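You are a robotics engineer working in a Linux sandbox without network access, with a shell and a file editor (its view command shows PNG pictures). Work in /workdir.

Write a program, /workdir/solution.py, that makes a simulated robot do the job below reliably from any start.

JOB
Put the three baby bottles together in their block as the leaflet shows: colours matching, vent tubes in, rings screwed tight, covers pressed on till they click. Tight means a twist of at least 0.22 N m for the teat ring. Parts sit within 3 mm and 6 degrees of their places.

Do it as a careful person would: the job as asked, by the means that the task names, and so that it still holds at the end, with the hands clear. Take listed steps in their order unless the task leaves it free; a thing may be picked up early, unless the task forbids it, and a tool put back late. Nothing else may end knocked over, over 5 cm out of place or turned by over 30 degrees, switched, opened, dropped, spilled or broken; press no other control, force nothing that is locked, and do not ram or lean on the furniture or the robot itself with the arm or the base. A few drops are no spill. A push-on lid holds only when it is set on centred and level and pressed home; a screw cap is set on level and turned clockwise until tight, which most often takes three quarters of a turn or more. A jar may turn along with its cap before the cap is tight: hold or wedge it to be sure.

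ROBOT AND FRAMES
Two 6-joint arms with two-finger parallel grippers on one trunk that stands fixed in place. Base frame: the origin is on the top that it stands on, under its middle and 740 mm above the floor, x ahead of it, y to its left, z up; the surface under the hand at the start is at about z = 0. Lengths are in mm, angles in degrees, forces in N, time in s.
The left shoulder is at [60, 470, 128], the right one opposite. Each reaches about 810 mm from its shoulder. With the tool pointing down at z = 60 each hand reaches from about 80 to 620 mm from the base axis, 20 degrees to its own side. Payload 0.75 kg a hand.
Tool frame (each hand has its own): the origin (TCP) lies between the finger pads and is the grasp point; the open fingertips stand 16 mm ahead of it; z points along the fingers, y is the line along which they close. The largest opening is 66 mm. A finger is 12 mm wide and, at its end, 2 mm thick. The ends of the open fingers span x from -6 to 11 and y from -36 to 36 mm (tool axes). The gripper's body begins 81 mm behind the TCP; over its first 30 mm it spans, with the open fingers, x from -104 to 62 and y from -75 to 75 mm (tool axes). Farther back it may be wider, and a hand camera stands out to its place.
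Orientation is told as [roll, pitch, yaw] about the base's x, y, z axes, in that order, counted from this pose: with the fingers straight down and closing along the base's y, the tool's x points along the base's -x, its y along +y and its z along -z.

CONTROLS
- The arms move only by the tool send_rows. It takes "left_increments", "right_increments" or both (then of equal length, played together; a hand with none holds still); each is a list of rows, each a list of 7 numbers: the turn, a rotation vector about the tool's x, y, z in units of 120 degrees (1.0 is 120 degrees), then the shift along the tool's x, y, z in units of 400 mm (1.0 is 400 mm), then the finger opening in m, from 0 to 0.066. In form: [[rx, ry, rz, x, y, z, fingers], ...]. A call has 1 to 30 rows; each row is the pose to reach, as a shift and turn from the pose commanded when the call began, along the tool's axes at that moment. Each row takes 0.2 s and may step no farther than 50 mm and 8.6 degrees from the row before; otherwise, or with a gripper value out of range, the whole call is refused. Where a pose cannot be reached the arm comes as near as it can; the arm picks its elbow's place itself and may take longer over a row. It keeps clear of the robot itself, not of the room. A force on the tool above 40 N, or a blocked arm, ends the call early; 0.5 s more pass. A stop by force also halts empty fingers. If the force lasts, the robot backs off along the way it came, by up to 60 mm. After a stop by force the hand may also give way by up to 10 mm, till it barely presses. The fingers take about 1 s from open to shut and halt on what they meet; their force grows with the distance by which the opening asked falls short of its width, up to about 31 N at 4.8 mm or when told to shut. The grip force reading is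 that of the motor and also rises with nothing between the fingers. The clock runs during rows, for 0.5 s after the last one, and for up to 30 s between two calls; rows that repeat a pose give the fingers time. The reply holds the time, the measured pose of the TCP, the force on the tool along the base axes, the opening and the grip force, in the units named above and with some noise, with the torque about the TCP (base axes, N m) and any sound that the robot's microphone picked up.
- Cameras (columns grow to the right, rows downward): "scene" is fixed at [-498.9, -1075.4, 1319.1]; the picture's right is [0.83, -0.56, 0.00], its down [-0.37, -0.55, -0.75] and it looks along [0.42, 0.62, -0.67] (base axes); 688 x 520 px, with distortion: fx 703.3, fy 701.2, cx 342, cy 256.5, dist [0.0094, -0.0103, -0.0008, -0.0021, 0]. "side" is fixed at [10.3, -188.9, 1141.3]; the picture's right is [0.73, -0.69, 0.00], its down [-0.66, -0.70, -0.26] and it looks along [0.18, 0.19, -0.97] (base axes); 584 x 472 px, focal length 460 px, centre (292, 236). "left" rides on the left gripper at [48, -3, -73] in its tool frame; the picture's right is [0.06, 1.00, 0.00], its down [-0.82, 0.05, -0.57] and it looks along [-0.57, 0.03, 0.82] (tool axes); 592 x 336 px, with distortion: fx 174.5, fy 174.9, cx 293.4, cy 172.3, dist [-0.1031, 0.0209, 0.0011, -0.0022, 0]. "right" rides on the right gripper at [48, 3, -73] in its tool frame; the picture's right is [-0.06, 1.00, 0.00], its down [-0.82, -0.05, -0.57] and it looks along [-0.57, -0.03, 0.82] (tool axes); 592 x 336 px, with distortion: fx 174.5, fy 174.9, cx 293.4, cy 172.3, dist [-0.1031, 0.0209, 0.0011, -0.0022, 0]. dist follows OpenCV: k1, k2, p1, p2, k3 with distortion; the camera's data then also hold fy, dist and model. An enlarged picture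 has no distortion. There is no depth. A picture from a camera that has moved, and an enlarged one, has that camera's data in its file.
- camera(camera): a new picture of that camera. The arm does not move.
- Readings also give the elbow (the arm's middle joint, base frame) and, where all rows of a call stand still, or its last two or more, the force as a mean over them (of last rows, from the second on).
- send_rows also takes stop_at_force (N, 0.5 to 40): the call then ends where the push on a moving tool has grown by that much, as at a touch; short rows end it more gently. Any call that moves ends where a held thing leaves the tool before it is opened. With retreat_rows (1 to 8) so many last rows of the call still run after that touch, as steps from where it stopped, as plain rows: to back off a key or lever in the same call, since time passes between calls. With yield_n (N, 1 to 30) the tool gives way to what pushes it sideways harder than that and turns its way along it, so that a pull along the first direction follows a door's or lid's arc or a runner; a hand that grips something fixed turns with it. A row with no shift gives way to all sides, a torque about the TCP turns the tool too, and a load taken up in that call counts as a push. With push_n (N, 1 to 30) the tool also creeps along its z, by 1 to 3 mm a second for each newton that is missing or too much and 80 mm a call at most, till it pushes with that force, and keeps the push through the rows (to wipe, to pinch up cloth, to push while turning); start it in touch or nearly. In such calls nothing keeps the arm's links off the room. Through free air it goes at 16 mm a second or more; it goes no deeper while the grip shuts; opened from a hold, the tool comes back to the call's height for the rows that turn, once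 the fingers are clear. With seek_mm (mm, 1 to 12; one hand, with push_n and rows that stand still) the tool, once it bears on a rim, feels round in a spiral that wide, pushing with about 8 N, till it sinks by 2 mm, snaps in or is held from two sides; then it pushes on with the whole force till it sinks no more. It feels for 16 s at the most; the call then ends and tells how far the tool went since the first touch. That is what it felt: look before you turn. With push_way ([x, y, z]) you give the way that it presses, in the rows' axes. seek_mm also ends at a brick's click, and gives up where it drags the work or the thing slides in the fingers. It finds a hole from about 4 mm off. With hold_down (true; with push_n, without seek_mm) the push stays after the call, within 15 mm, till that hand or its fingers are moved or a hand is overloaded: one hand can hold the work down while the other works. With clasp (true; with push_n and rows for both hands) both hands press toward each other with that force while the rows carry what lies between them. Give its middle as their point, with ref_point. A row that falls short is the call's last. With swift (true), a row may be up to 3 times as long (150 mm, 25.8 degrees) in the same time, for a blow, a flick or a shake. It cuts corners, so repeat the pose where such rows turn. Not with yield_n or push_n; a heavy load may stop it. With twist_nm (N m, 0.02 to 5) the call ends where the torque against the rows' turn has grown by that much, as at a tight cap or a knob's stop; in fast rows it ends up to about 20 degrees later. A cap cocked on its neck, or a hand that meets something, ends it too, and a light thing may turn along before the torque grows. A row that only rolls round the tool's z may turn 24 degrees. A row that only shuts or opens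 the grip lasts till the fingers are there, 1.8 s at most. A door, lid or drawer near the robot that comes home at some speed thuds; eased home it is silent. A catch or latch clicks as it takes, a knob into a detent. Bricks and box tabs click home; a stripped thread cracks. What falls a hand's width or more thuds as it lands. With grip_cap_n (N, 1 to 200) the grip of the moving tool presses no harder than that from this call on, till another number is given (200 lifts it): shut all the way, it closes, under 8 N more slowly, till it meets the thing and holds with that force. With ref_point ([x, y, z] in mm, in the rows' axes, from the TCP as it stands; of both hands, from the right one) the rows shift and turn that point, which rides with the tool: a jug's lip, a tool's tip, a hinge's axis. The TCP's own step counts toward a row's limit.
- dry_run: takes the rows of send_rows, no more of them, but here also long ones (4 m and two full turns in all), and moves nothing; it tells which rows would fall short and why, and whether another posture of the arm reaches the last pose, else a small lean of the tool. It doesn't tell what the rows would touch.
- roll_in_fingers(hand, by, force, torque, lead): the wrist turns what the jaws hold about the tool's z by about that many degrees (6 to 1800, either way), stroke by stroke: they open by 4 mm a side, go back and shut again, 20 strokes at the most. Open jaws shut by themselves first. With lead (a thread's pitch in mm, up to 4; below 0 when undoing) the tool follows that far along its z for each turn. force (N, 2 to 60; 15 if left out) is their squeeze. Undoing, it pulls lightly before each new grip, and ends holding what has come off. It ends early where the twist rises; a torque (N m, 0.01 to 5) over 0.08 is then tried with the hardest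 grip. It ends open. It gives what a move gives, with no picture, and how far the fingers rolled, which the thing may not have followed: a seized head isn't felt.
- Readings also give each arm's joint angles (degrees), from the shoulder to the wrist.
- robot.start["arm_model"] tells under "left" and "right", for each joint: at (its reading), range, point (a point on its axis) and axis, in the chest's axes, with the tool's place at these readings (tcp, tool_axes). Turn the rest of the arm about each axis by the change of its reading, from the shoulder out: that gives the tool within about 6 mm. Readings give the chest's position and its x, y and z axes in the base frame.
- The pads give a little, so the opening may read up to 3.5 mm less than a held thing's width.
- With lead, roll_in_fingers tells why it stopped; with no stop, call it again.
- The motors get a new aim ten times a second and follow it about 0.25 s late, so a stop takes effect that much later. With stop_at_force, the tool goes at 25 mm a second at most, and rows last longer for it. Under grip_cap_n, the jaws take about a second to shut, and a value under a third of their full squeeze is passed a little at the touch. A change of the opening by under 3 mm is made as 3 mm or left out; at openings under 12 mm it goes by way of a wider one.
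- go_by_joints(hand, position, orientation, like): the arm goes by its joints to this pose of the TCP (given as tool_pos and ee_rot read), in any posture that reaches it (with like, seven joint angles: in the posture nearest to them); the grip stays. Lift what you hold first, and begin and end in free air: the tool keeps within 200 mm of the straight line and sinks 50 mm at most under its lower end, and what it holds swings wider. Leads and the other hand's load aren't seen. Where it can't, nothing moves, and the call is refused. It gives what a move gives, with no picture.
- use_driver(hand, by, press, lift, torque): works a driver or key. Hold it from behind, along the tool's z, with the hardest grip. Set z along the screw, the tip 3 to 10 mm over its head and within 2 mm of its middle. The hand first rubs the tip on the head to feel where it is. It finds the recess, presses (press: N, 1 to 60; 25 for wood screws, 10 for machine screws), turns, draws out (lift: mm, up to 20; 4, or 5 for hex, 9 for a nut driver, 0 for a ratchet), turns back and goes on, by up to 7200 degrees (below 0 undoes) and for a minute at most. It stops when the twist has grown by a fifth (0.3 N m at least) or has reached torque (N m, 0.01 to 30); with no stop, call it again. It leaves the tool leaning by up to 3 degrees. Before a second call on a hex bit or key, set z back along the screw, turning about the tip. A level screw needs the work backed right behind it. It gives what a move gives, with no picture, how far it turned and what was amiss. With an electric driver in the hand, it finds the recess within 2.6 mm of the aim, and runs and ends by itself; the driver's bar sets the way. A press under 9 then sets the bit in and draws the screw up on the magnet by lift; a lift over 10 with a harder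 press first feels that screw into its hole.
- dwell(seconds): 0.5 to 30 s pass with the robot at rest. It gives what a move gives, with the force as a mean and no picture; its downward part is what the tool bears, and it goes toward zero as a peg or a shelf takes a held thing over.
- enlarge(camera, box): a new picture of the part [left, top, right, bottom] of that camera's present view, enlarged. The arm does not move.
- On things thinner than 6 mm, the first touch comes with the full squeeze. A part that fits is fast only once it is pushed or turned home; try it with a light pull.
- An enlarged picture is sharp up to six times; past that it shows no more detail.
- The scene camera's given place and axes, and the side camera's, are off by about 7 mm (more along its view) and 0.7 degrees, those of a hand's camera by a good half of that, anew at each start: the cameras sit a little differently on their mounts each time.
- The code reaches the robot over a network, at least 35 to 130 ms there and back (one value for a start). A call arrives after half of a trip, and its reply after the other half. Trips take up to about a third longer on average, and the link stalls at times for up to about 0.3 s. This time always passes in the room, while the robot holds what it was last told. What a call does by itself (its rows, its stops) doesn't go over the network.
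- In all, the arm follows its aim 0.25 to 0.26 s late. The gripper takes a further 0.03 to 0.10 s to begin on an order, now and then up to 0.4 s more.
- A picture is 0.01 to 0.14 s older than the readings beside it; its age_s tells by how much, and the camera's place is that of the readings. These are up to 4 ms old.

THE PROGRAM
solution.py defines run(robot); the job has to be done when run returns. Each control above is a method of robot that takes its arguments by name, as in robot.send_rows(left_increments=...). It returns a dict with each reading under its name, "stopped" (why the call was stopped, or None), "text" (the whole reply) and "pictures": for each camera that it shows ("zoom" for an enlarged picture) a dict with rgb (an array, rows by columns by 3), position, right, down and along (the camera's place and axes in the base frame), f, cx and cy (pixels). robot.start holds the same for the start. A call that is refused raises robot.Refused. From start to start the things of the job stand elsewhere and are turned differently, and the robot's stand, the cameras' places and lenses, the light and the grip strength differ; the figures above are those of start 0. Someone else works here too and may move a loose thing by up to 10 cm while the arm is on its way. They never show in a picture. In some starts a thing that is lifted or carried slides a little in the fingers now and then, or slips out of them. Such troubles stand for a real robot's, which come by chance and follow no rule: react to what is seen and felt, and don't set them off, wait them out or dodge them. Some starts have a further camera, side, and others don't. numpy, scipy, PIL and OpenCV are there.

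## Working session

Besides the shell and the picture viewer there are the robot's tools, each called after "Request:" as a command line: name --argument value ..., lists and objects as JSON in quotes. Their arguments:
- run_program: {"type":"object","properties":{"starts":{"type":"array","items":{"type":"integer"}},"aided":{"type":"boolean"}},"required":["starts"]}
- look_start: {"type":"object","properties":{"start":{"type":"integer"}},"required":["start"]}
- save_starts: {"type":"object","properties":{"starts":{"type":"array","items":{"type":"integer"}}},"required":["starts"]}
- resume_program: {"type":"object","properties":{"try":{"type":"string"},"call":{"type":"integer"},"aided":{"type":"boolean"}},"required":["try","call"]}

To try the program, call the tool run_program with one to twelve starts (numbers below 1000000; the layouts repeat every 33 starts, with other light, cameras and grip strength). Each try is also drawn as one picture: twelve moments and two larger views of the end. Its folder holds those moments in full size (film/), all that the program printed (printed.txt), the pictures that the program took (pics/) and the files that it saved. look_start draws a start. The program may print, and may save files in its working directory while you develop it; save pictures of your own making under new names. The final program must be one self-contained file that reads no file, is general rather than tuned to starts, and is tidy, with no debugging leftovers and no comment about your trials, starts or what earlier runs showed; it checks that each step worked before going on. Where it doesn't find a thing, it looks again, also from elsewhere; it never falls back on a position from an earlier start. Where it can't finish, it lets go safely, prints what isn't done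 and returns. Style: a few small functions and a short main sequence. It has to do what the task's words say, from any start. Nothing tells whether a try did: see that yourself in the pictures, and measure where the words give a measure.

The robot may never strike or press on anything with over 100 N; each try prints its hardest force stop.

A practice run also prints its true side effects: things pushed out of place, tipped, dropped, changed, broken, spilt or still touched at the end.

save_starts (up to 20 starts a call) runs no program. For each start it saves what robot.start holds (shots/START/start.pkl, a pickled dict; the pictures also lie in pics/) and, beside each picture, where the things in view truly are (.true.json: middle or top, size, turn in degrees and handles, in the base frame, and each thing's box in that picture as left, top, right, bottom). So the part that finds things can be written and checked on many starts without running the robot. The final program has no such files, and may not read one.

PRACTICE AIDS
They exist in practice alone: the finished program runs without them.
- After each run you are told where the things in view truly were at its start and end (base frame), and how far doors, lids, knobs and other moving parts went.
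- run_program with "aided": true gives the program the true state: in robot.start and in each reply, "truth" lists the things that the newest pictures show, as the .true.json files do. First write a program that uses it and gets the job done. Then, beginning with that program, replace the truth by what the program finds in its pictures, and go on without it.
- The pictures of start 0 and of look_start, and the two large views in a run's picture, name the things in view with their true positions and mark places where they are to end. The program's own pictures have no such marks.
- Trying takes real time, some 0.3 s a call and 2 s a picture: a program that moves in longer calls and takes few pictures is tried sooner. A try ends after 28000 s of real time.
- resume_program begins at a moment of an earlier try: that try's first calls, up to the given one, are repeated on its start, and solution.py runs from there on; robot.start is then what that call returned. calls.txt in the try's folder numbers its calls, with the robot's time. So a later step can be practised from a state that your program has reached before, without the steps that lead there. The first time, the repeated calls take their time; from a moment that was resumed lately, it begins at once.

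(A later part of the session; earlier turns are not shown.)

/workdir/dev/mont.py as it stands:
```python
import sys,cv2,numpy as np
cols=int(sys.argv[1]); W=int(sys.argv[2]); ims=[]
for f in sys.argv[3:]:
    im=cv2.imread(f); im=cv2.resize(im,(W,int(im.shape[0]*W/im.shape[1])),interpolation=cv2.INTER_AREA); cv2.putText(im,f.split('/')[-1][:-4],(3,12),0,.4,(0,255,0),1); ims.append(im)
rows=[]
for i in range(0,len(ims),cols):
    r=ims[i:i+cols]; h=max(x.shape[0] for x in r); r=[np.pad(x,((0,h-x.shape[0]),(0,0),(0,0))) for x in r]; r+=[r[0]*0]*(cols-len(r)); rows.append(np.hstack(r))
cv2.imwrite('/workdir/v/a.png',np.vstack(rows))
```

Request:
run_program --starts '[33,34,49]' --aided true

```text
start 33: the program ran to its end; ended at 1272 s after 549 calls; force stops 0; side effects: none; picture: runs/030_start33/film.png
truly, at the start (base frame, mm): bottle block middle [163.0, 148.0, 15.0], turned -105.0 degrees; vented bottle middle [247.0, 561.0, 56.0], turned -42.0 degrees; vent tube middle [475.0, 453.0, 43.0], turned 106.0 degrees; vented bottle middle [300.0, 356.0, 56.0], turned 87.0 degrees; vent tube middle [504.0, 371.0, 43.0], turned 109.0 degrees; vented bottle middle [298.0, 153.0, 56.0], turned 23.0 degrees; vent tube middle [193.0, 452.0, 12.0], turned 3.0 degrees; teat ring middle [142.0, -305.0, 27.0], turned 116.0 degrees; teat cover middle [306.0, 34.0, 25.0], turned -129.0 degrees; teat ring middle [149.0, -198.0, 27.0], turned 139.0 degrees; teat cover middle [375.0, -170.0, 25.0], turned 53.0 degrees; teat ring middle [379.0, 181.0, 27.0], turned 176.0 degrees; teat cover middle [294.0, -383.0, 25.0], turned 172.0 degrees; tube stand middle [420.0, 444.0, 42.0], turned -96.0 degrees; bottle leaflet middle [586.0, 87.0, 133.0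], turned -83.0 degrees
truly, at the end (base frame, mm): bottle block middle [163.0, 148.0, 15.0], turned -105.0 degrees; vented bottle middle [187.0, 240.0, 64.0], turned 36.0 degrees; vent tube middle [137.0, 57.0, 92.0], turned -158.0 degrees; vented bottle middle [162.0, 149.0, 64.0], turned -132.0 degrees; vent tube middle [161.0, 149.0, 92.0], turned -160.0 degrees; vented bottle middle [138.0, 57.0, 64.0], turned 167.0 degrees; vent tube middle [186.0, 240.0, 92.0], turned 2.0 degrees; teat ring middle [187.0, 240.0, 135.0], turned 160.0 degrees; teat cover middle [187.0, 240.0, 145.0], turned -131.0 degrees; teat ring middle [162.0, 149.0, 135.0], turned 160.0 degrees; teat cover middle [162.0, 149.0, 145.0], turned 44.0 degrees; teat ring middle [138.0, 57.0, 135.0], turned 115.0 degrees; teat cover middle [138.0, 57.0, 145.0], turned -126.0 degrees; tube stand middle [420.0, 444.0, 42.0], turned -96.0 degrees
calls 549 clock 1272 real 1858 steps 12 troubles 1 #326 a ring is not tight

start 34: the program ran to its end; ended at 431 s after 202 calls; force stops 0; side effects: feed vent2 is still touched; picture: runs/030_start34/film.png
truly, at the start (base frame, mm): bottle block middle [291.0, -128.0, 15.0], turned -176.0 degrees; vented bottle middle [500.0, 386.0, 56.0], turned -179.0 degrees; vent tube middle [397.0, 103.0, 43.0], turned -24.0 degrees; vented bottle middle [249.0, 312.0, 56.0], turned -62.0 degrees; vent tube middle [423.0, 338.0, 16.0], turned 126.0 degrees; vented bottle middle [168.0, 216.0, 56.0], turned -77.0 degrees; vent tube middle [297.0, 52.0, 43.0], turned 124.0 degrees; teat ring middle [325.0, -279.0, 27.0], turned 94.0 degrees; teat cover middle [419.0, -285.0, 25.0], turned 64.0 degrees; teat ring middle [237.0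, -379.0, 27.0], turned -69.0 degrees; teat cover middle [542.0, -422.0, 25.0], turned 127.0 degrees; teat ring middle [196.0, 71.0, 27.0], turned -144.0 degrees; teat cover middle [341.0, -564.0, 25.0], turned 75.0 degrees; bottle leaflet middle [600.0, -57.0, 133.0], turned -93.0 degrees; tube stand middle [409.0, 264.0, 42.0], turned -89.0 degrees
truly, at the end (base frame, mm): bottle block middle [292.0, -128.0, 15.0], turned -176.0 degrees; vented bottle middle [387.0, -123.0, 64.0], turned 30.0 degrees; vent tube middle [291.0, -126.0, 93.0], turned -21.0 degrees; vented bottle middle [291.0, -128.0, 64.0], turned -98.0 degrees; vent tube middle [263.0, 471.0, 266.0], turned -38.0 degrees; vented bottle middle [197.0, -135.0, 64.0], turned -80.0 degrees; vent tube middle [388.0, -122.0, 93.0], turned 110.0 degrees; teat ring middle [325.0, -279.0, 27.0], turned 94.0 degrees; teat cover middle [419.0, -285.0, 25.0], turned 64.0 degrees; teat ring middle [237.0, -379.0, 27.0], turned -69.0 degrees; teat cover middle [542.0, -422.0, 25.0], turned 127.0 degrees; teat ring middle [196.0, 71.0, 27.0], turned -144.0 degrees; teat cover middle [341.0, -564.0, 25.0], turned 75.0 degrees; tube stand middle [432.0, 265.0, 42.0], turned -100.0 degrees
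Stopped, because there is nowhere to put a tube.
Not fitted: green ring, orange ring, purple ring, white cover, white cover, blue tube, white cover
calls 202 clock 431 real 514 steps 6 troubles 8 #191 a tube has turned in the fingers; #193 there is nowhere to put a tube; #194 there is nowhere to put a tube; #195 there is nowhere to put a tube; #196 there is nowhere to put a tube; #197 there is nowhere to put a tube; #198 there is nowhere to put a tube; #199 there is nowhere to put a tube

start 49: the program ran to its end; ended at 1751 s after 810 calls; force stops 0; side effects: none; picture: runs/030_start49/film.png
truly, at the start (base frame, mm): bottle block middle [234.0, 10.0, 15.0], turned -80.0 degrees; vented bottle middle [306.0, 472.0, 56.0], turned 156.0 degrees; vent tube middle [408.0, 387.0, 14.0], turned 162.0 degrees; vented bottle middle [399.0, 26.0, 56.0], turned -49.0 degrees; vent tube middle [184.0, 395.0, 43.0], turned -54.0 degrees; vented bottle middle [291.0, 321.0, 56.0], turned 7.0 degrees; vent tube middle [467.0, 348.0, 43.0], turned -41.0 degrees; teat ring middle [155.0, -368.0, 27.0], turned -173.0 degrees; teat cover middle [162.0, -208.0, 25.0], turned -98.0 degrees; teat ring middle [400.0, -399.0, 27.0], turned 92.0 degrees; teat cover middle [269.0, -208.0, 25.0], turned -160.0 degrees; teat ring middle [375.0, -256.0, 27.0], turned 172.0 degrees; teat cover middle [272.0, -393.0, 25.0], turned 28.0 degrees; bottle leaflet middle [602.0, 78.0, 133.0], turned -90.0 degrees; tube stand middle [404.0, 308.0, 42.0], turned -81.0 degrees
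truly, at the end (base frame, mm): bottle block middle [234.0, 11.0, 15.0], turned -80.0 degrees; vented bottle middle [218.0, 105.0, 64.0], turned 17.0 degrees; vent tube middle [251.0, -83.0, 92.0], turned -161.0 degrees; vented bottle middle [233.0, 11.0, 64.0], turned 75.0 degrees; vent tube middle [218.0, 105.0, 92.0], turned -146.0 degrees; vented bottle middle [251.0, -82.0, 64.0], turned 152.0 degrees; vent tube middle [232.0, 11.0, 92.0], turned 43.0 degrees; teat ring middle [218.0, 105.0, 135.0], turned 115.0 degrees; teat cover middle [251.0, -82.0, 145.0], turned -105.0 degrees; teat ring middle [233.0, 11.0, 135.0], turned 109.0 degrees; teat cover middle [218.0, 105.0, 145.0], turned 173.0 degrees; teat ring middle [251.0, -82.0, 135.0], turned -117.0 degrees; teat cover middle [233.0, 11.0, 145.0], turned 83.0 degrees; tube stand middle [403.0, 307.0, 42.0], turned -81.0 degrees
calls 810 clock 1751 real 2992 steps 12 troubles 8 #155 a bottle does not go onto its seat; #339 a ring is not tight; #341 a pose is out of reach; #355 the fingers missed a ring; #384 a ring is not tight; #386 a pose is out of reach; #587 a ring does not go onto its seat; #630 a ring does not go onto its seat
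```

```bash
cd /workdir; cat lg.sh; ./lg.sh 030_start34 150 202 230
```

```text
#!/bin/bash
# lg.sh run from to [width]
awk -v a=$2 -v b=$3 '{n=substr($1,2)+0} n>=a&&n<=b' /workdir/runs/$1/log.txt | grep -v '> travel\|> check_load\|> sight' | sed 's/  */ /g; s/\[ /[/g; s/ \]/]/g' | cut -d' ' -f1,3- | cut -c1-${4:-260}
#150 look r bottleP 0.74 v1.0 s0.1 [95.2 -1.1 8.] ax[0. -0.] e[2 0 -1] t0/0; tube1 0.75 v0.6 s0.3 [16.5 0.4 91.6] ax[-9.1 -0.4] e[2 0 1] t0/1
#151 . r11 p[387.6 -117.2 231.5] F[7 8 4] Tz0.03 gap12.7 
#152 . r13 p[388.6 -118.8 145.4] F[3 3 1] Tz-0.03 gap12.7 
#153 look r bottleP 0.46 v0.6 s0.4 [95.3 -1.1 8.] ax[0. -0.] e[2 0 -1] t0/0; tube1 0.74 v0.4 s1.8 [17. 0.4 92.] ax[-9. -0.3] e[2 -1 0] t0/1
#153 home [0.2 0.3 0.8] -> [0.2 0.3 0.8]
#153 LOWER tube1 [] True
#153 > let_go right bottleP
#154 . r1 p[388.5 -118.9 145.4] F[0 1 0] Tz-0.03 gap28.9 
#155 . r12 p[381.8 -126.7 204.1] F[4 6 3] Tz-0.08 gap28.9 
#156 look r bottleP 0.62 v0.6 s1.7 [96.8 0.3 8.] ax[0. -0.] e[3 1 -1] t0/0; tube1 0.94 v0.8 s1.4 [-0.4 -0.3 43.2] ax[-0.6 0.3] e[2 0 0] t1/0
#156 === step 4 tube real 349
#156 > fit_next tube
#156 > install tube0 bottleO
#156 > pick right tube0 [399.1 100.4 94.7]t30 [0. 0. 55.]
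#156 > reach_for right tube0 [399.1 100.4 94.7]t30 27
#157 . r17 p[379.3 76.8 144.3] F[4 6 0] Tz0.05 gap25.8 
#158 look r tube0 0.77 v1.0 s0.7 [401.1 102.8 -0.4] e[4 0 -1] t0/0
#159 . r11 p[388.6 97.1 120.4] F[4 8 2] Tz0.02 gap25.8 
#160 look r tube0 0.79 v1.0 s0.9 [400.9 102.8 -0.5] e[4 0 -1] t0/0
#161 . r11 p[391.6 103.5 91.8] F[-5 -7 -3] Tz-0.07 gap25.8 
#162 . r10 p[394.1 103.5 92.5] F[6 13 1] Tz-0.04 gap25.8 
#162 home [-5.4 -6.4 25.7] -> [-0. -0. -2.1]
#163 . r1 p[394.2 103.6 91.1] F[3 5 -1] Tz-0.02 gap12.3 {'grip_cap_n': 18} 
#164 . r12 p[395.5 102.1 148.6] F[-1 -2 -1] Tz-0.06 gap12.3 
#165 look r tube0 0.80 v0.7 s0.9 [42.9 -0.1 80.6] ax[-27.7 -0.1] e[4 -1 0] t2/1
#165 > put right bottleO [0. 0. 41.5]t0 [293.4 -128.6 140.7]t29
#166 . r20 p[289.9 -126.8 230.8] F[-1 -2 -2] Tz0.02 gap12.3 
#167 look r block 0.73 v0.2 s1.4 [294. -128.4 -0.5] e[2 0 0] t0/0; bottleO 0.89 v0.7 s0.8 [0.3 0.6 8.3] ax[0. -0.1] e[3 0 0] t0/0; tube0 0.74 v0.7 s0.5 [42.6 -0.1 80.6] ax[-27.5 -0.] e[3 0 -1] t0/1
#167 > peek right bottleO [294.4 -127.6 119.9]
#168 look r block 0.71 v0.2 s1.3 [294.1 -128.3 -0.4] e[2 0 0] t0/0; bottleO 0.89 v0.7 s0.6 [0. 0.1 8.3] ax[0. -0.1] e[3 0 0] t0/0; tube0 0.73 v0.7 s0.2 [42.5 -0.1 80.5] ax[-27.4 0.] e[3 0 -1] t0/1
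#169 . r13 p[291. -125.6 141.9] F[1 1 -2] Tz0.01 gap12.3 
#170 look r block 0.76 v0.2 s1.2 [294.1 -128.2 -0.5] e[2 0 0] t0/0; bottleO 0.71 v0.7 s1.4 [-0.2 0.3 8.3] ax[0. -0.1] e[3 0 0] t0/0; tube0 0.83 v0.3 s0.4 [42.4 -0.1 80.6] ax[-27.4 -0.] e[3 -1 0] t0/2
#171 . r10 p[288.4 -127.6 144.6] F[0 1 0] Tz-0.05 gap12.3 
#172 . r10 p[289.7 -126.1 141.8] F[1 1 -1] Tz0.01 gap12.3 
#172 home [1.1 1.3 -1.1] -> [-0.2 0.8 -1.2]
#172 LOWER tube0 [] True
#172 > let_go right bottleO
#173 . r1 p[289.6 -124.7 142.8] F[1 3 -1] Tz-0.06 gap28.3 
#174 . r12 p[276.5 -149.5 197.9] F[0 1 1] Tz-0.11 gap28.3 
#175 look r block 0.75 v0.2 s1.4 [294.2 -128.2 -0.5] e[2 0 0] t0/0; bottleO 0.65 v0.7 s1.2 [-0.3 0.4 8.3] ax[0. -0.1] e[3 0 0] t0/0; tube0 0.94 v0.6 s1.7 [-0.1 0.7 41.5] ax[1.5 -0.9] e[3 -1 -1] t2/0
#175 === step 5 tube real 400
#175 > fit_next tube
#175 > install tube2 bottleG
#175 > pick left tube2 [382.2 315.8 31.9]t45 [-38.9 0. 38.9]
#175 > reach_for left tube2 [382.2 315.8 31.9]t45 27
#175 > park right
#176 . r23 p[268.3 -471.9 321.1] F[2 0 0] Tz-0.07 gap28.3 
#177 . l30 p[349.7 295.1 139.6] F[1 0 3] Tz0.01 gap26.8 
#178 . l11 p[345.7 299.2 75.] F[3 -3 -2] Tz0.04 gap26.8 
#179 look l stand 0.94 v0.6 s1.5 [413.1 263.9 -0.5] e[4 0 0] t0/0
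#180 . l11 p[369.5 312.5 50.9] F[-3 4 2] Tz0.06 gap26.8 
#181 look l stand 0.88 v0.4 s1.3 [413. 263.9 -0.5] e[4 0 0] t0/0
#182 . l11 p[387.5 320.8 36.] F[2 -1 -2] Tz-0.11 gap26.8 
#183 . l10 p[384.8 320.2 36.] F[0 -2 -2] Tz0.07 gap26.8 
#183 home [-14.8 -8.4 15.6] -> [0.1 -0.8 0.5]
#184 . l1 p[384.8 320.1 35.9] F[1 -1 0] Tz0.06 gap12.7 {'grip_cap_n': 18} 
#185 . l12 p[344.1 322. 73.6] F[0 -2 -2] Tz-0.05 gap12.7 
#186 look l tube2 0.79 v0.7 s0.7 [44.8 -0.1 84.] ax[-27.8 0.1] e[4 -1 0] t74/75
#186 > put left bottleG [0. 0. 41.5]t0 [199.6 -133.5 144.2]t29
#187 . l30 p[204.6 -129.3 228.3] F[-4 15 -6] Tz0.06 gap12.5 
#188 . l8 p[201.6 -129.1 228.5] F[2 -7 2] Tz-0.04 gap12.5 
#189 look l bottleG 0.89 v0.7 s0.3 [-94.7 -1.2 7.8] ax[-0. 0.] e[3 0 0] t0/0; tube2 0.80 v0.5 s0.4 [-1.1 -0.1 94.6] ax[4.6 0.2] e[2 0 0] t34/32
#189 > peek left bottleG [199.8 -134.8 119.5]
#190 . l11 p[224.5 -103.6 232.1] F[2 -6 2] Tz-0.06 gap12.5 
#191 look l block 0.58 v0.3 s0.3 [294.2 -128.3 -0.4] e[2 0 0] t0/0; bottleG 0.76 v0.9 s0.5 [-94.8 -1.1 7.8] ax[-0. 0.1] e[3 0 0] t0/0; bottleO 0.73 v0.7 s1.2 [-0.1 0.5 8.3] ax[0.1 -0.1] e[3 0 0] t0/0; tube0 0.85 v0.7 s0.8 [1.3 0.2
#191 !! TROUBLE a tube has turned in the fingers
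#191 > recover 
#192 . l3 p[224.3 -103.7 232.2] F[2 -5 1] Tz-0.04 gap12.5 
#193 . l11 p[223.8 -104.6 264.7] F[2 -8 5] Tz0.05 gap12.5 
#193 > fit_next tube
#193 > install tube2 bottleG
#193 !! TROUBLE there is nowhere to put a tube
#193 > recover 
#194 . l3 p[224. -104.9 263.8] F[1 -8 3] Tz0.02 gap12.5 
#194 > fit_next tube
#194 > install tube2 bottleG
#194 !! TROUBLE there is nowhere to put a tube
#194 > recover 
#195 . l3 p[224. -105.2 260.1] F[1 -4 1] Tz0.02 gap12.5 
#195 > fit_next tube
#195 > install tube2 bottleG
#195 !! TROUBLE there is nowhere to put a tube
#195 > recover 
#196 . l3 p[224.2 -104.9 258.1] F[-2 10 -6] Tz-0.02 gap12.5 
#196 > fit_next tube
#196 > install tube2 bottleG
#196 !! TROUBLE there is nowhere to put a tube
#196 > recover 
#197 . l3 p[224.2 -105.5 255.4] F[4 -11 4] Tz-0.04 gap12.5 
#197 > fit_next tube
#197 > install tube2 bottleG
#197 !! TROUBLE there is nowhere to put a tube
#197 > recover 
#198 . l3 p[224.3 -105.2 252.8] F[3 -12 5] Tz-0.02 gap12.5 
#198 > fit_next tube
#198 > install tube2 bottleG
#198 !! TROUBLE there is nowhere to put a tube
#198 > recover 
#199 . l3 p[223.9 -105.3 249.6] F[-1 1 -2] Tz0.00 gap12.5 
#199 > fit_next tube
#199 > install tube2 bottleG
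#199 !! TROUBLE there is nowhere to put a tube
#199 > recover 
#200 . l3 p[224. -105.6 249.8] F[0 0 0] Tz-0.04 gap12.5 
#200 > withdraw 
#200 > park left
#201 . l30 p[262.6 469.6 321.4] F[5 1 4] Tz-0.01 gap12.5 
#202 . l3 p[264.8 470.1 319.8] F[0 0 0] Tz0.02 gap12.5 
```

```bash
cd /workdir; cat src/40_plan.py
```

```text
# ---------------------------------------------------------------- keeping clear

# Round bodies, as cylinders: radius, bottom, top.
BODIES = dict(bottle=[(27, 0, 95), (19, 95, 112)], tube=[(4, 0, 70), (18, 70.5, 73), (7, 73, 85)],
              ring=[(25, 0, 12), (22, 12, 18), (15, 18, 33), (6, 33, 50)], cover=[(25, 0, 49)],
              mast=[(48, 0, 45), (34, 45, 800)], shoulder=[(100, -128, -119), (60, -119, 40)])
# Balls that fill the hand: x, y, z in the tool frame and the radius. A finger's y counts from its pad.
FINGER_BALLS = np.array([(.5, 1.5, 13, 3), (6, 1.5, 13, 3), (-1.5, 3.5, 3, 5), (6.5, 3.5, 3, 5), (-4, 6, -10, 8),
                         (6, 6, -10, 8), (-10, 11, -30, 14), (9, 11, -30, 14), (-14, 8, -58, 18), (9, 8, -58, 18)])
HAND_BALLS = np.array([(0, 0, -190, 42), (0, 0, -140, 40), (0, 0, -96, 32), (-50, 0, -105, 24), (50, 0, -82, 18),
                       (0, 52, -96, 28), (0, -52, -96, 28), (-92, 0, -110, 35)])
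# Balls in the tool frame, mirrored in y, out of which the controller keeps the middle of the arm's foot.
KEEP_OUT, FOOT = np.array([(8, 33, 7, 126), (0, 35, -78, 166), (-140, 14, -120, 120)]), (0, 0, -96)
LOWEST, HIGHEST = np.array([(-150, -95, 18, -125, 14, -170), (150, 67, 160, 125, 121, 170)])
CLUTTER_X, CLUTTER_Z = 635, 165


def distance(kind, T, points):
    """How far these points lie outside a thing of this kind at this pose."""
    local = lambda frame: frame[:3, :3].T @ (points - frame[:3, 3]).T
    beyond = [np.abs(local(T @ box @ pose(z / 2 * UP))) - [[x], [y], [z / 2]] for box, x, y, z in BOXES.get(kind, [])]
    if kind in BODIES:
        x, y, z = local(T)
        off_axis = np.sqrt(x * x + y * y)
        beyond = [np.array([off_axis - radius, np.maximum(low - z, z - top)]) for radius, low, top in BODIES[kind]]
    return np.min([norm(np.maximum(d, 0).T) + np.minimum(d.max(0), 0) for d in beyond], 0)


@functools.cache
def extent(kind):
    """The corners of boxes that enclose a thing."""
    boxes = BOXES.get(kind) or [(pose(low * UP), radius, radius, top - low) for radius, low, top in BODIES[kind]]
    return np.vstack([carry(box, corners(*size)) for box, *size in boxes])


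def surface(kind):
    """Points spread over a round part."""
    return np.vstack([circle(radius, z, 8 if radius > 10 else 2) for radius, low, top in BODIES[kind]
                      for z in np.linspace(low, top, int(top - low) // 24 + 2)])


def room_for(points, obstacles, horizon=70):
    """How far each point is from the nearest obstacle. What may stand at the far edge only counts a little."""
    flat = points.reshape(-1, 3)
    x, y, z = flat.T.copy()
    far = np.maximum(CLUTTER_X - x, z - CLUTTER_Z)
    room = np.maximum(far, 6 + far / 25)
    for kind, T in obstacles:
        box = carry(T, extent(kind))
        low, high = box.min(0) - horizon, box.max(0) + horizon
        near = np.flatnonzero((x > low[0]) & (x < high[0]) & (y > low[1]) & (y < high[1]) & (z < high[2]))
        if len(near):
            room[near] = np.minimum(room[near], distance(kind, T, flat[near]))
    return room.reshape(points.shape[:-1])


def clearance(arm, q, obstacles, opening, load=None):
    """For an array of joint angles: the arm's least distance to anything, and its least height."""
    chain = [arm.shoulder.local @ T for T in frames(q + arm.linkage.error(arm.linkage.load))]
    finger = FINGER_BALLS + (0, opening / 2, 0, 0)
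    balls = np.vstack([HAND_BALLS, finger, finger * (1, -1, 1, 1)])
    if load:
        balls = np.vstack([balls, np.pad(carry(load.local, surface(load.kind)), ((0, 0), (0, 1)))])
    hand = carry(chain[6], balls[:, :3])
    links = np.concatenate([carry(chain[1], [(0, 0, z) for z in (120, 180, 240, 300)]),
                            carry(chain[2], [(x, 0, 0) for x in (0, 50, 100, 150, 200)])], -2)
    points, radii = np.concatenate([hand, links], -2), np.r_[balls[:, 3], np.full(9, 36)]
    own = norm(hand[..., 4:8, None, :] - links[..., None, :, :]) - balls[4:8, 3:] - 20
    kept = [norm(carry(frames(q)[6], KEEP_OUT[:, :3] * (1, y, 1)) - FOOT) - KEEP_OUT[:, 3] + 5 for y in (1, -1)]
    room = [(room_for(points, obstacles) - radii).min(-1), own.min((-1, -2)), np.min(kept, (0, -1))]
    return np.min(room, 0), (points[..., 2] - radii).min(-1)


def strain(q):
    """How awkward these joint angles are; infinite beyond the joints' ranges."""
    cost = ((q[..., 3] / 70) ** 2 + (q[..., 5] / 200) ** 2 + (np.maximum(42 - q[..., 2], 0) / 14) ** 2
            + (np.maximum(40 - q[..., 4], 0) / 16) ** 2)
    return np.where(((q > LOWEST) & (q < HIGHEST)).all(-1), cost, np.inf)


def crowding(room, wanted=14):
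    """What it costs to have only this much room; infinite at a touch."""
    return np.where(room > 1, 8 * (np.maximum(wanted - room, 0) / wanted) ** 2, np.inf)


def sweep_cost(arm, tools, obstacles, opening):
    """The cost of each sequence (first axis) of tool poses."""
    q = arm.joints(tools)
    cost = strain(q).max(0) + np.where(np.abs(np.diff(q, axis=0)).sum(0).max(-1) < 90, 0, np.inf)
    for barred in arm.barred:
        cost[(np.abs(q - barred).max(-1) < 12).any(0)] = np.inf
    fine = np.isfinite(cost)
    if fine.any():
        room, height = clearance(arm, q[:, fine], obstacles, opening)
        cost[fine] += crowding(room.min(0)) + crowding(height.min(0) + .5, 3)
    return cost


def route(arm, goal, obstacles, ceiling):
    """Joint angles on the way to a tool pose: up, across above the ceiling, and down."""
    def stops(T):
        inward = unit((arm.origin - T)[:3, 3] * (1, 1, 0))
        moves = [dz * UP + dr * inward for dz in (0, 45, 90, 140, 200, 270) for dr in (0, 50, 130, -60) if dz or not dr]
        q = arm.joints(shifted(T, moves))
        return q[np.isfinite(strain(q))]

    def leg(start, end, over):
        q = np.linspace(*np.broadcast_arrays(start, end), 14 if over else 7)
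        room, height = clearance(arm, q, obstacles, arm.gap, arm.held)
        travel = np.diff(frames(q)[6][..., :3, 3], axis=0)
        low = np.maximum(ceiling - height, 0).mean(0) * np.maximum(norm(travel[..., :2]).sum(0) - 25, 0)
        tight = (np.maximum(25 - room, 0) ** 2).mean(0) + 300 * np.maximum(2 - room, 0).max(0)
        return norm(travel).sum(0) + 3 * tight + low / 4 + 300 * np.maximum(-height, 0).max(0), room.min(0)

    end = arm.joints(goal)
    if not np.isfinite(end).all():
        raise Trouble('a pose is out of reach')
    ups, downs = np.vstack([arm.q, stops(arm.tool.pose())]), np.vstack([end, stops(goal)])
    costs = leg(arm.q, ups, False)[0][:, None] + leg(downs, end, False)[0]
    across, room = leg(ups[:, None], downs, True)
    i, j = np.unravel_index(np.argmin(costs + across), costs.shape)
    if room[i, j] < min(0, leg(arm.q, arm.q, False)[1] - 2):
        raise Trouble('there is no free way')
    return [ups[i], downs[j], end]


# ---------------------------------------------------------------- choosing grasps and vantage points

TURNS = spin(2, np.arange(0, 360, 10))
PINCH, FINGERTIP, HOVER = np.array([2.5, 0, 10]), 15.9, 60


def vantage(arm, point, heading, height, obstacles):
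    """The cost and pose of a tool that points at a spot from this height, best from near this heading."""
    lean = np.array([0, 12, 24, 36, 48])
    back = shifted(np.eye(4), -np.outer(height / np.cos(lean * DEG), UP))
    tools = pose(point) @ spin(2, heading) @ TURNS @ (spin(1, -lean) @ DOWN @ back)[:, None]
    off = np.abs((np.arange(0, 360, 10) + 180) % 360 - 180)
    cost = sweep_cost(arm, np.array([tools, shifted(tools, -15 * UP)]), obstacles, OPEN)
    cost += (off / 25) ** 2 + ((lean[:, None] - 18) / 18) ** 2
    best = np.unravel_index(np.argmin(cost), cost.shape)
    return cost[best], tools[best]


def grip(tips, lean, pinch=PINCH):
    """The tool's pose in a part's frame, leaning by this much, with its fingertips at this height of the part."""
    height = tips + (FINGERTIP - pinch[2]) * np.cos(lean * DEG) + 5 * abs(np.sin(lean * DEG)) * (abs(lean) < 70)
    return pose(height * UP) @ spin(1, lean) @ DOWN @ pose(np.negative(pinch))


def visits(arm, T, grips, lift, opening, obstacles):
    """Costs and tool poses for every grip and every turn about a part at T.

    The empty hand comes and goes along its fingers, the full hand by the shift `lift`.
    """
    upward = T[2, :2]
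    tools = T @ spin(2, np.arctan2(upward[1], upward[0]) / DEG) @ TURNS @ grips[:, None]
    sweep = [shifted(tools, -back * tools[..., :3, 2]) for back in (HOVER, HOVER / 2, 12)]
    sweep += [shifted(tools, part * lift) for part in (0, .5, 1)]
    askew = 12 * tools[..., 2, 1] ** 2 + (np.arccos(np.clip(-tools[..., 2, 2], -1, 1)) / DEG / 35) ** 2
    blind = (np.maximum(grips[:, 2:3, 0] - .34, 0) / .33) ** 2
    return sweep_cost(arm, np.array(sweep), obstacles, opening) + askew + blind, tools


def way_out(kind, T, obstacles):
    """The steepest direction in which a loose part can be taken away."""
    ways = unit(np.vstack([UP, circle(1, 1, 12), circle(1, .25, 12)]))
    swept = carry(T, surface(kind)) + ways[:, None, None] * np.arange(10, 80, 7)[:, None, None]
    return ways[np.argmax(np.minimum(room_for(swept, obstacles).min((1, 2)), 4) + 2 * ways[:, 2])]


def free_spots(obstacles, count):
    """Roomy places on the table before the robot, well apart."""
    spots = np.mgrid[110:460:20, -360:361:20, 25:26].reshape(3, -1).T.astype(float)
    room = np.minimum(room_for(spots, obstacles, 90), 90)
    merit = np.where(room > 50, room - np.abs(spots[:, 1]) / 6, -np.inf)
    for _ in range(count):
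        if np.isfinite(merit.max()):
            spot = spots[np.argmax(merit)]
            merit[norm(spots - spot) < 70] = -np.inf
            yield spot * (1, 1, 0)
```

```bash
cd /workdir; python3 dev/mont.py 2 800 runs/030_start34/o0179.jpg runs/030_start34/o0181.jpg runs/030_start34/o0186.jpg runs/030_start34/o0189.jpg; grep -n "BOXES" -A8 src/10_geom.py src/20_vision.py | head -40; ./lg.sh 030_start34 0 60 200 | grep -i "tube2" | head
```

```text
src/20_vision.py:13:BOXES = dict(block=[(pose(), 145, 45, 30)], leaflet=[(pose(turn=(-27, 0, 0)), 210, 2, 297)],
src/20_vision.py-14-             stand=[(pose(), 100, 35, 5), (pose((0, 0, 79)), 100, 20, 5),
src/20_vision.py-15-                    (pose((98, 0, 0)), 2, 20, 80), (pose((-98, 0, 0)), 2, 20, 80)])
src/20_vision.py-16-# Round parts, as (radius, height) profiles: pieces whose silhouettes show, each with the colour inside.
src/20_vision.py-17-SILHOUETTES = dict(
src/20_vision.py-18-    bottle=[('own', [(27.2, 30), (27.2, 78)])],
src/20_vision.py-19-    tube=[('own', [(3.8, 1), (3.8, 70)]), ('own', [(17.7, 70.5), (17.7, 73.2)]),
src/20_vision.py-20-          ('own', [(6.7, 73), (6.7, 83.7), (5.7, 84.7)])],
src/20_vision.py-21-    ring=[('own', [(24.4, 0), (24.4, 12)]), ('own', [(21, 12), (21, 18)]),
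--
src/20_vision.py:74:    hulls = [('own', carry(T, corners(*size))) for T, *size in BOXES.get(thing.kind, [])[:2]]
src/20_vision.py-75-    hulls += [(colour, np.vstack([circle(r, z) for r, z in profile]))
src/20_vision.py-76-              for colour, profile in SILHOUETTES.get(thing.kind, [])]
src/20_vision.py-77-    pieces = []
src/20_vision.py-78-    for colour, hull in hulls:
src/20_vision.py-79-        loop = silhouette(hull, eye)
src/20_vision.py-80-        size = np.ptp(loop, axis=0).max()
src/20_vision.py-81-        points, out = along_loop(loop, eye, 14 if size < 25 else 40 if size < 250 else 120)
src/20_vision.py-82-        inside = blocks_view(thing.kind, np.eye(4), 2 * (points + 1.5 * out) - eye, eye, OPAQUE)
--
src/20_vision.py:101:    for box, *size in BOXES.get(kind, []):
src/20_vision.py-102-        low, high = corners(*size)[[0, -1]] + [[1], [-1]]
src/20_vision.py-103-        a, b = ((end - carry(inv(box), start)) / (way @ box[:3, :3]) for end in (low, high))
src/20_vision.py-104-        hidden |= np.maximum(np.minimum(a, b).max(1), 0) < np.minimum(np.maximum(a, b).min(1), 1)
src/20_vision.py-105-    closest = -(start[:, :2] * way[:, :2]).sum(1) / (way[:, :2] ** 2).sum(1)
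src/20_vision.py-106-    for radius, bottom, top in solids.get(kind, []):
src/20_vision.py-107-        a, b = (bottom + .5 - start[:, 2]) / way[:, 2], (top - .5 - start[:, 2]) / way[:, 2]
src/20_vision.py-108-        a, b = np.maximum(np.minimum(a, b), 0), np.minimum(np.maximum(a, b), 1)
src/20_vision.py-109-        hidden |= (a < b) & (norm(start[:, :2] + np.clip(closest, a, b)[:, None] * way[:, :2]) < radius - 1)
```

View /workdir/v/a.png

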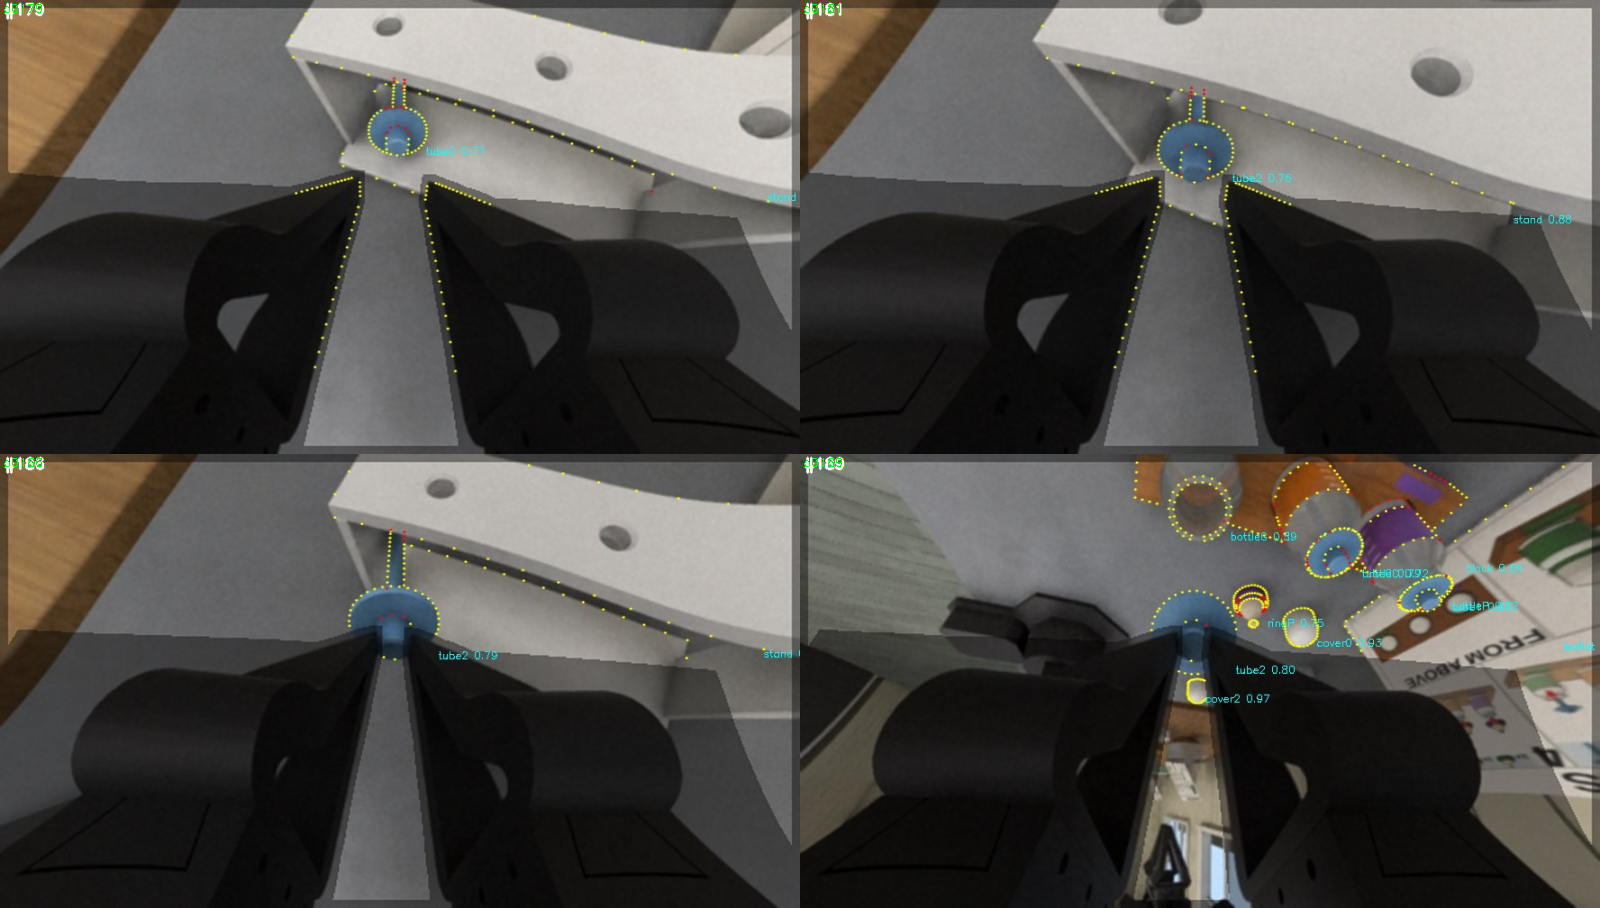

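```bash
cd /workdir; ./lg.sh 030_start49 112 175 210 | grep -v '^#[0-9]* \. '
```

```text
#112 look l bottleG 0.66 v1.0 s1.3 [294.8 323.7 0.1] e[4 3 0] t0/0; -tube1(c3>2) 0.46 v0.7 s1.8 [400.2 348.8 7.8] e[4 2 -1] t82/83
#113 home [-5.6 1.8 21.8] -> [0.4 0.4 0.]
#116 look l bottleG 0.64 v0.8 s0.5 [42.6 0.1 109.8] ax[-21.4 0.1] e[5 3 -1] t1/0
#116 > put left block [95. 0. 8.]t0 [252. -80. 125.5]t22
#118 look l bottleG 0.60 v0.8 s0.9 [42.3 -0.1 109.6] ax[-21.3 0.1] e[3 1 -1] t1/0
#118 > peek left block [253.2 -81.4 7.8]
#120 look l bottleG 0.66 v0.8 s0.4 [42.1 -0.1 109.6] ax[-21.1 0.1] e[3 1 -1] t1/0
#123 look l bottleG 0.63 v0.8 s0.3 [42.1 -0.2 109.5] ax[-21.1 0.2] e[3 1 0] t0/1
#123 home [-0.1 -1.1 -1.1] -> [-0.1 -1.1 -1.1]
#124 at [1.9 -3.1 23.2] aim 18.5
#125 look l bottleG 0.60 v0.8 s0.6 [42. -0.3 109.6] ax[-21. 0.2] e[3 1 0] t1/1
#126 at [2.3 -1.3 24.3] aim 18.5
#127 look l bottleG 0.62 v0.8 s1.8 [42.2 0. 113.4] ax[-20. -0.] e[3 2 -1] t2/2
#128 at [0. -1.6 22.5] aim 18.5
#129 look l bottleG 0.61 v0.8 s0.2 [42.3 0. 113.5] ax[-20.1 -0.] e[3 2 0] t2/2
#130 at [0.8 -1. 22.2] aim 18.5
#131 look l bottleG 0.62 v0.8 s0.1 [42.3 -0. 113.6] ax[-20.2 0.] e[3 1 -1] t2/2
#132 at [-0.1 -2.5 23.6] aim 18.5
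#133 look l bottleG 0.59 v0.8 s0.1 [42.3 -0. 113.6] ax[-20.2 -0.] e[3 1 0] t2/2
#134 at [0.3 -3.9 26.5] aim 18.5
#135 look l bottleG 0.58 v0.8 s0.1 [42.4 0. 113.6] ax[-20.2 -0.] e[3 2 -1] t2/2
#136 at [2. -3. 24.6] aim 18.5
#137 look l bottleG 0.60 v0.8 s0.1 [42.3 0. 113.6] ax[-20.2 -0.] e[3 1 0] t2/2
#138 at [1.5 -1.7 23.5] aim 18.5
#139 look l bottleG 0.60 v0.8 s0.1 [42.4 0.1 113.6] ax[-20.2 -0.] e[3 2 -1] t2/2
#140 at [1.6 0.1 22.8] aim 18.5
#141 look l bottleG 0.62 v0.8 s0.1 [42.4 0.1 113.6] ax[-20.3 -0.] e[4 1 -1] t2/2
#142 at [1.4 1.4 22.8] aim 18.5
#143 look l bottleG 0.63 v0.8 s0.1 [42.4 0. 113.6] ax[-20.2 -0.] e[3 2 -1] t2/2
#144 at [-0. 1.7 21.4] aim 18.5
#145 look l bottleG 0.64 v0.8 s0.2 [42.4 -0. 113.6] ax[-20.2 -0.] e[3 1 -1] t2/2
#146 at [-0.6 -0.2 23.3] aim 18.5
#147 look l bottleG 0.63 v0.8 s0.1 [42.3 -0. 113.6] ax[-20.2 0.] e[3 1 -1] t2/2
#148 at [-1.7 -2.8 23.9] aim 18.5
#149 look l bottleG 0.60 v0.8 s0.1 [42.3 -0. 113.6] ax[-20.2 0.] e[3 1 -1] t2/2
#150 at [-0.8 -3.7 24.2] aim 18.5
#151 look l bottleG 0.60 v0.8 s0.1 [42.4 -0. 113.6] ax[-20.2 -0.] e[3 2 -1] t2/2
#152 at [1.2 -4.6 24.8] aim 18.5
#153 look l bottleG 0.59 v0.8 s0.2 [42.4 0. 113.5] ax[-20.2 -0.] e[3 1 0] t2/2
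#154 at [3.2 -3.1 24.5] aim 18.5
#155 look l bottleG 0.59 v0.8 s0.1 [42.4 0. 113.5] ax[-20.2 -0.] e[3 1 0] t2/2
#155 !! TROUBLE a bottle does not go onto its seat
#155 > recover 
#157 > fit_next bottle
#157 > install bottleG block
#157 > put left block [95. 0. 8.]t0 [252.9 -80.9 129.]t21
#159 look l bottleG 0.62 v0.8 s0.2 [42.4 0.1 113.4] ax[-20.2 -0.] e[3 1 0] t0/1
#159 > peek left block [253.2 -81.1 7.8]
#161 look l bottleG 0.64 v0.8 s0.4 [42.6 -0. 113.4] ax[-20.3 0.] e[4 1 -1] t0/1
#164 look l bottleG 0.61 v0.8 s0.1 [42.5 0. 113.4] ax[-20.3 0.] e[3 2 -1] t0/1
#166 home [-0.1 -1.9 -1.3] -> [-1.2 -0.4 -0.]
#167 at [-1.8 1.3 21.8] aim 18.5
#168 look l bottleG 0.61 v0.8 s0.2 [42.5 -0. 113.4] ax[-20.3 0.] e[4 1 0] t0/0
#169 at [0.4 -2.3 23.3] aim 18.5
#170 look l bottleG 0.60 v0.8 s0.1 [42.5 0. 113.4] ax[-20.2 0.] e[3 1 -1] t1/1
#171 at [-0.3 -0.4 21.2] aim 18.5
#172 look l bottleG 0.61 v0.8 s0.1 [42.5 0. 113.4] ax[-20.3 -0.] e[3 1 -1] t0/1
#173 at [0.6 -0.9 24.2] aim 18.5
#174 look l bottleG 0.62 v0.8 s0.1 [42.5 0. 113.4] ax[-20.2 -0.] e[3 2 -1] t1/1
#175 at [-0.9 1.1 18.4] aim 18.5
```

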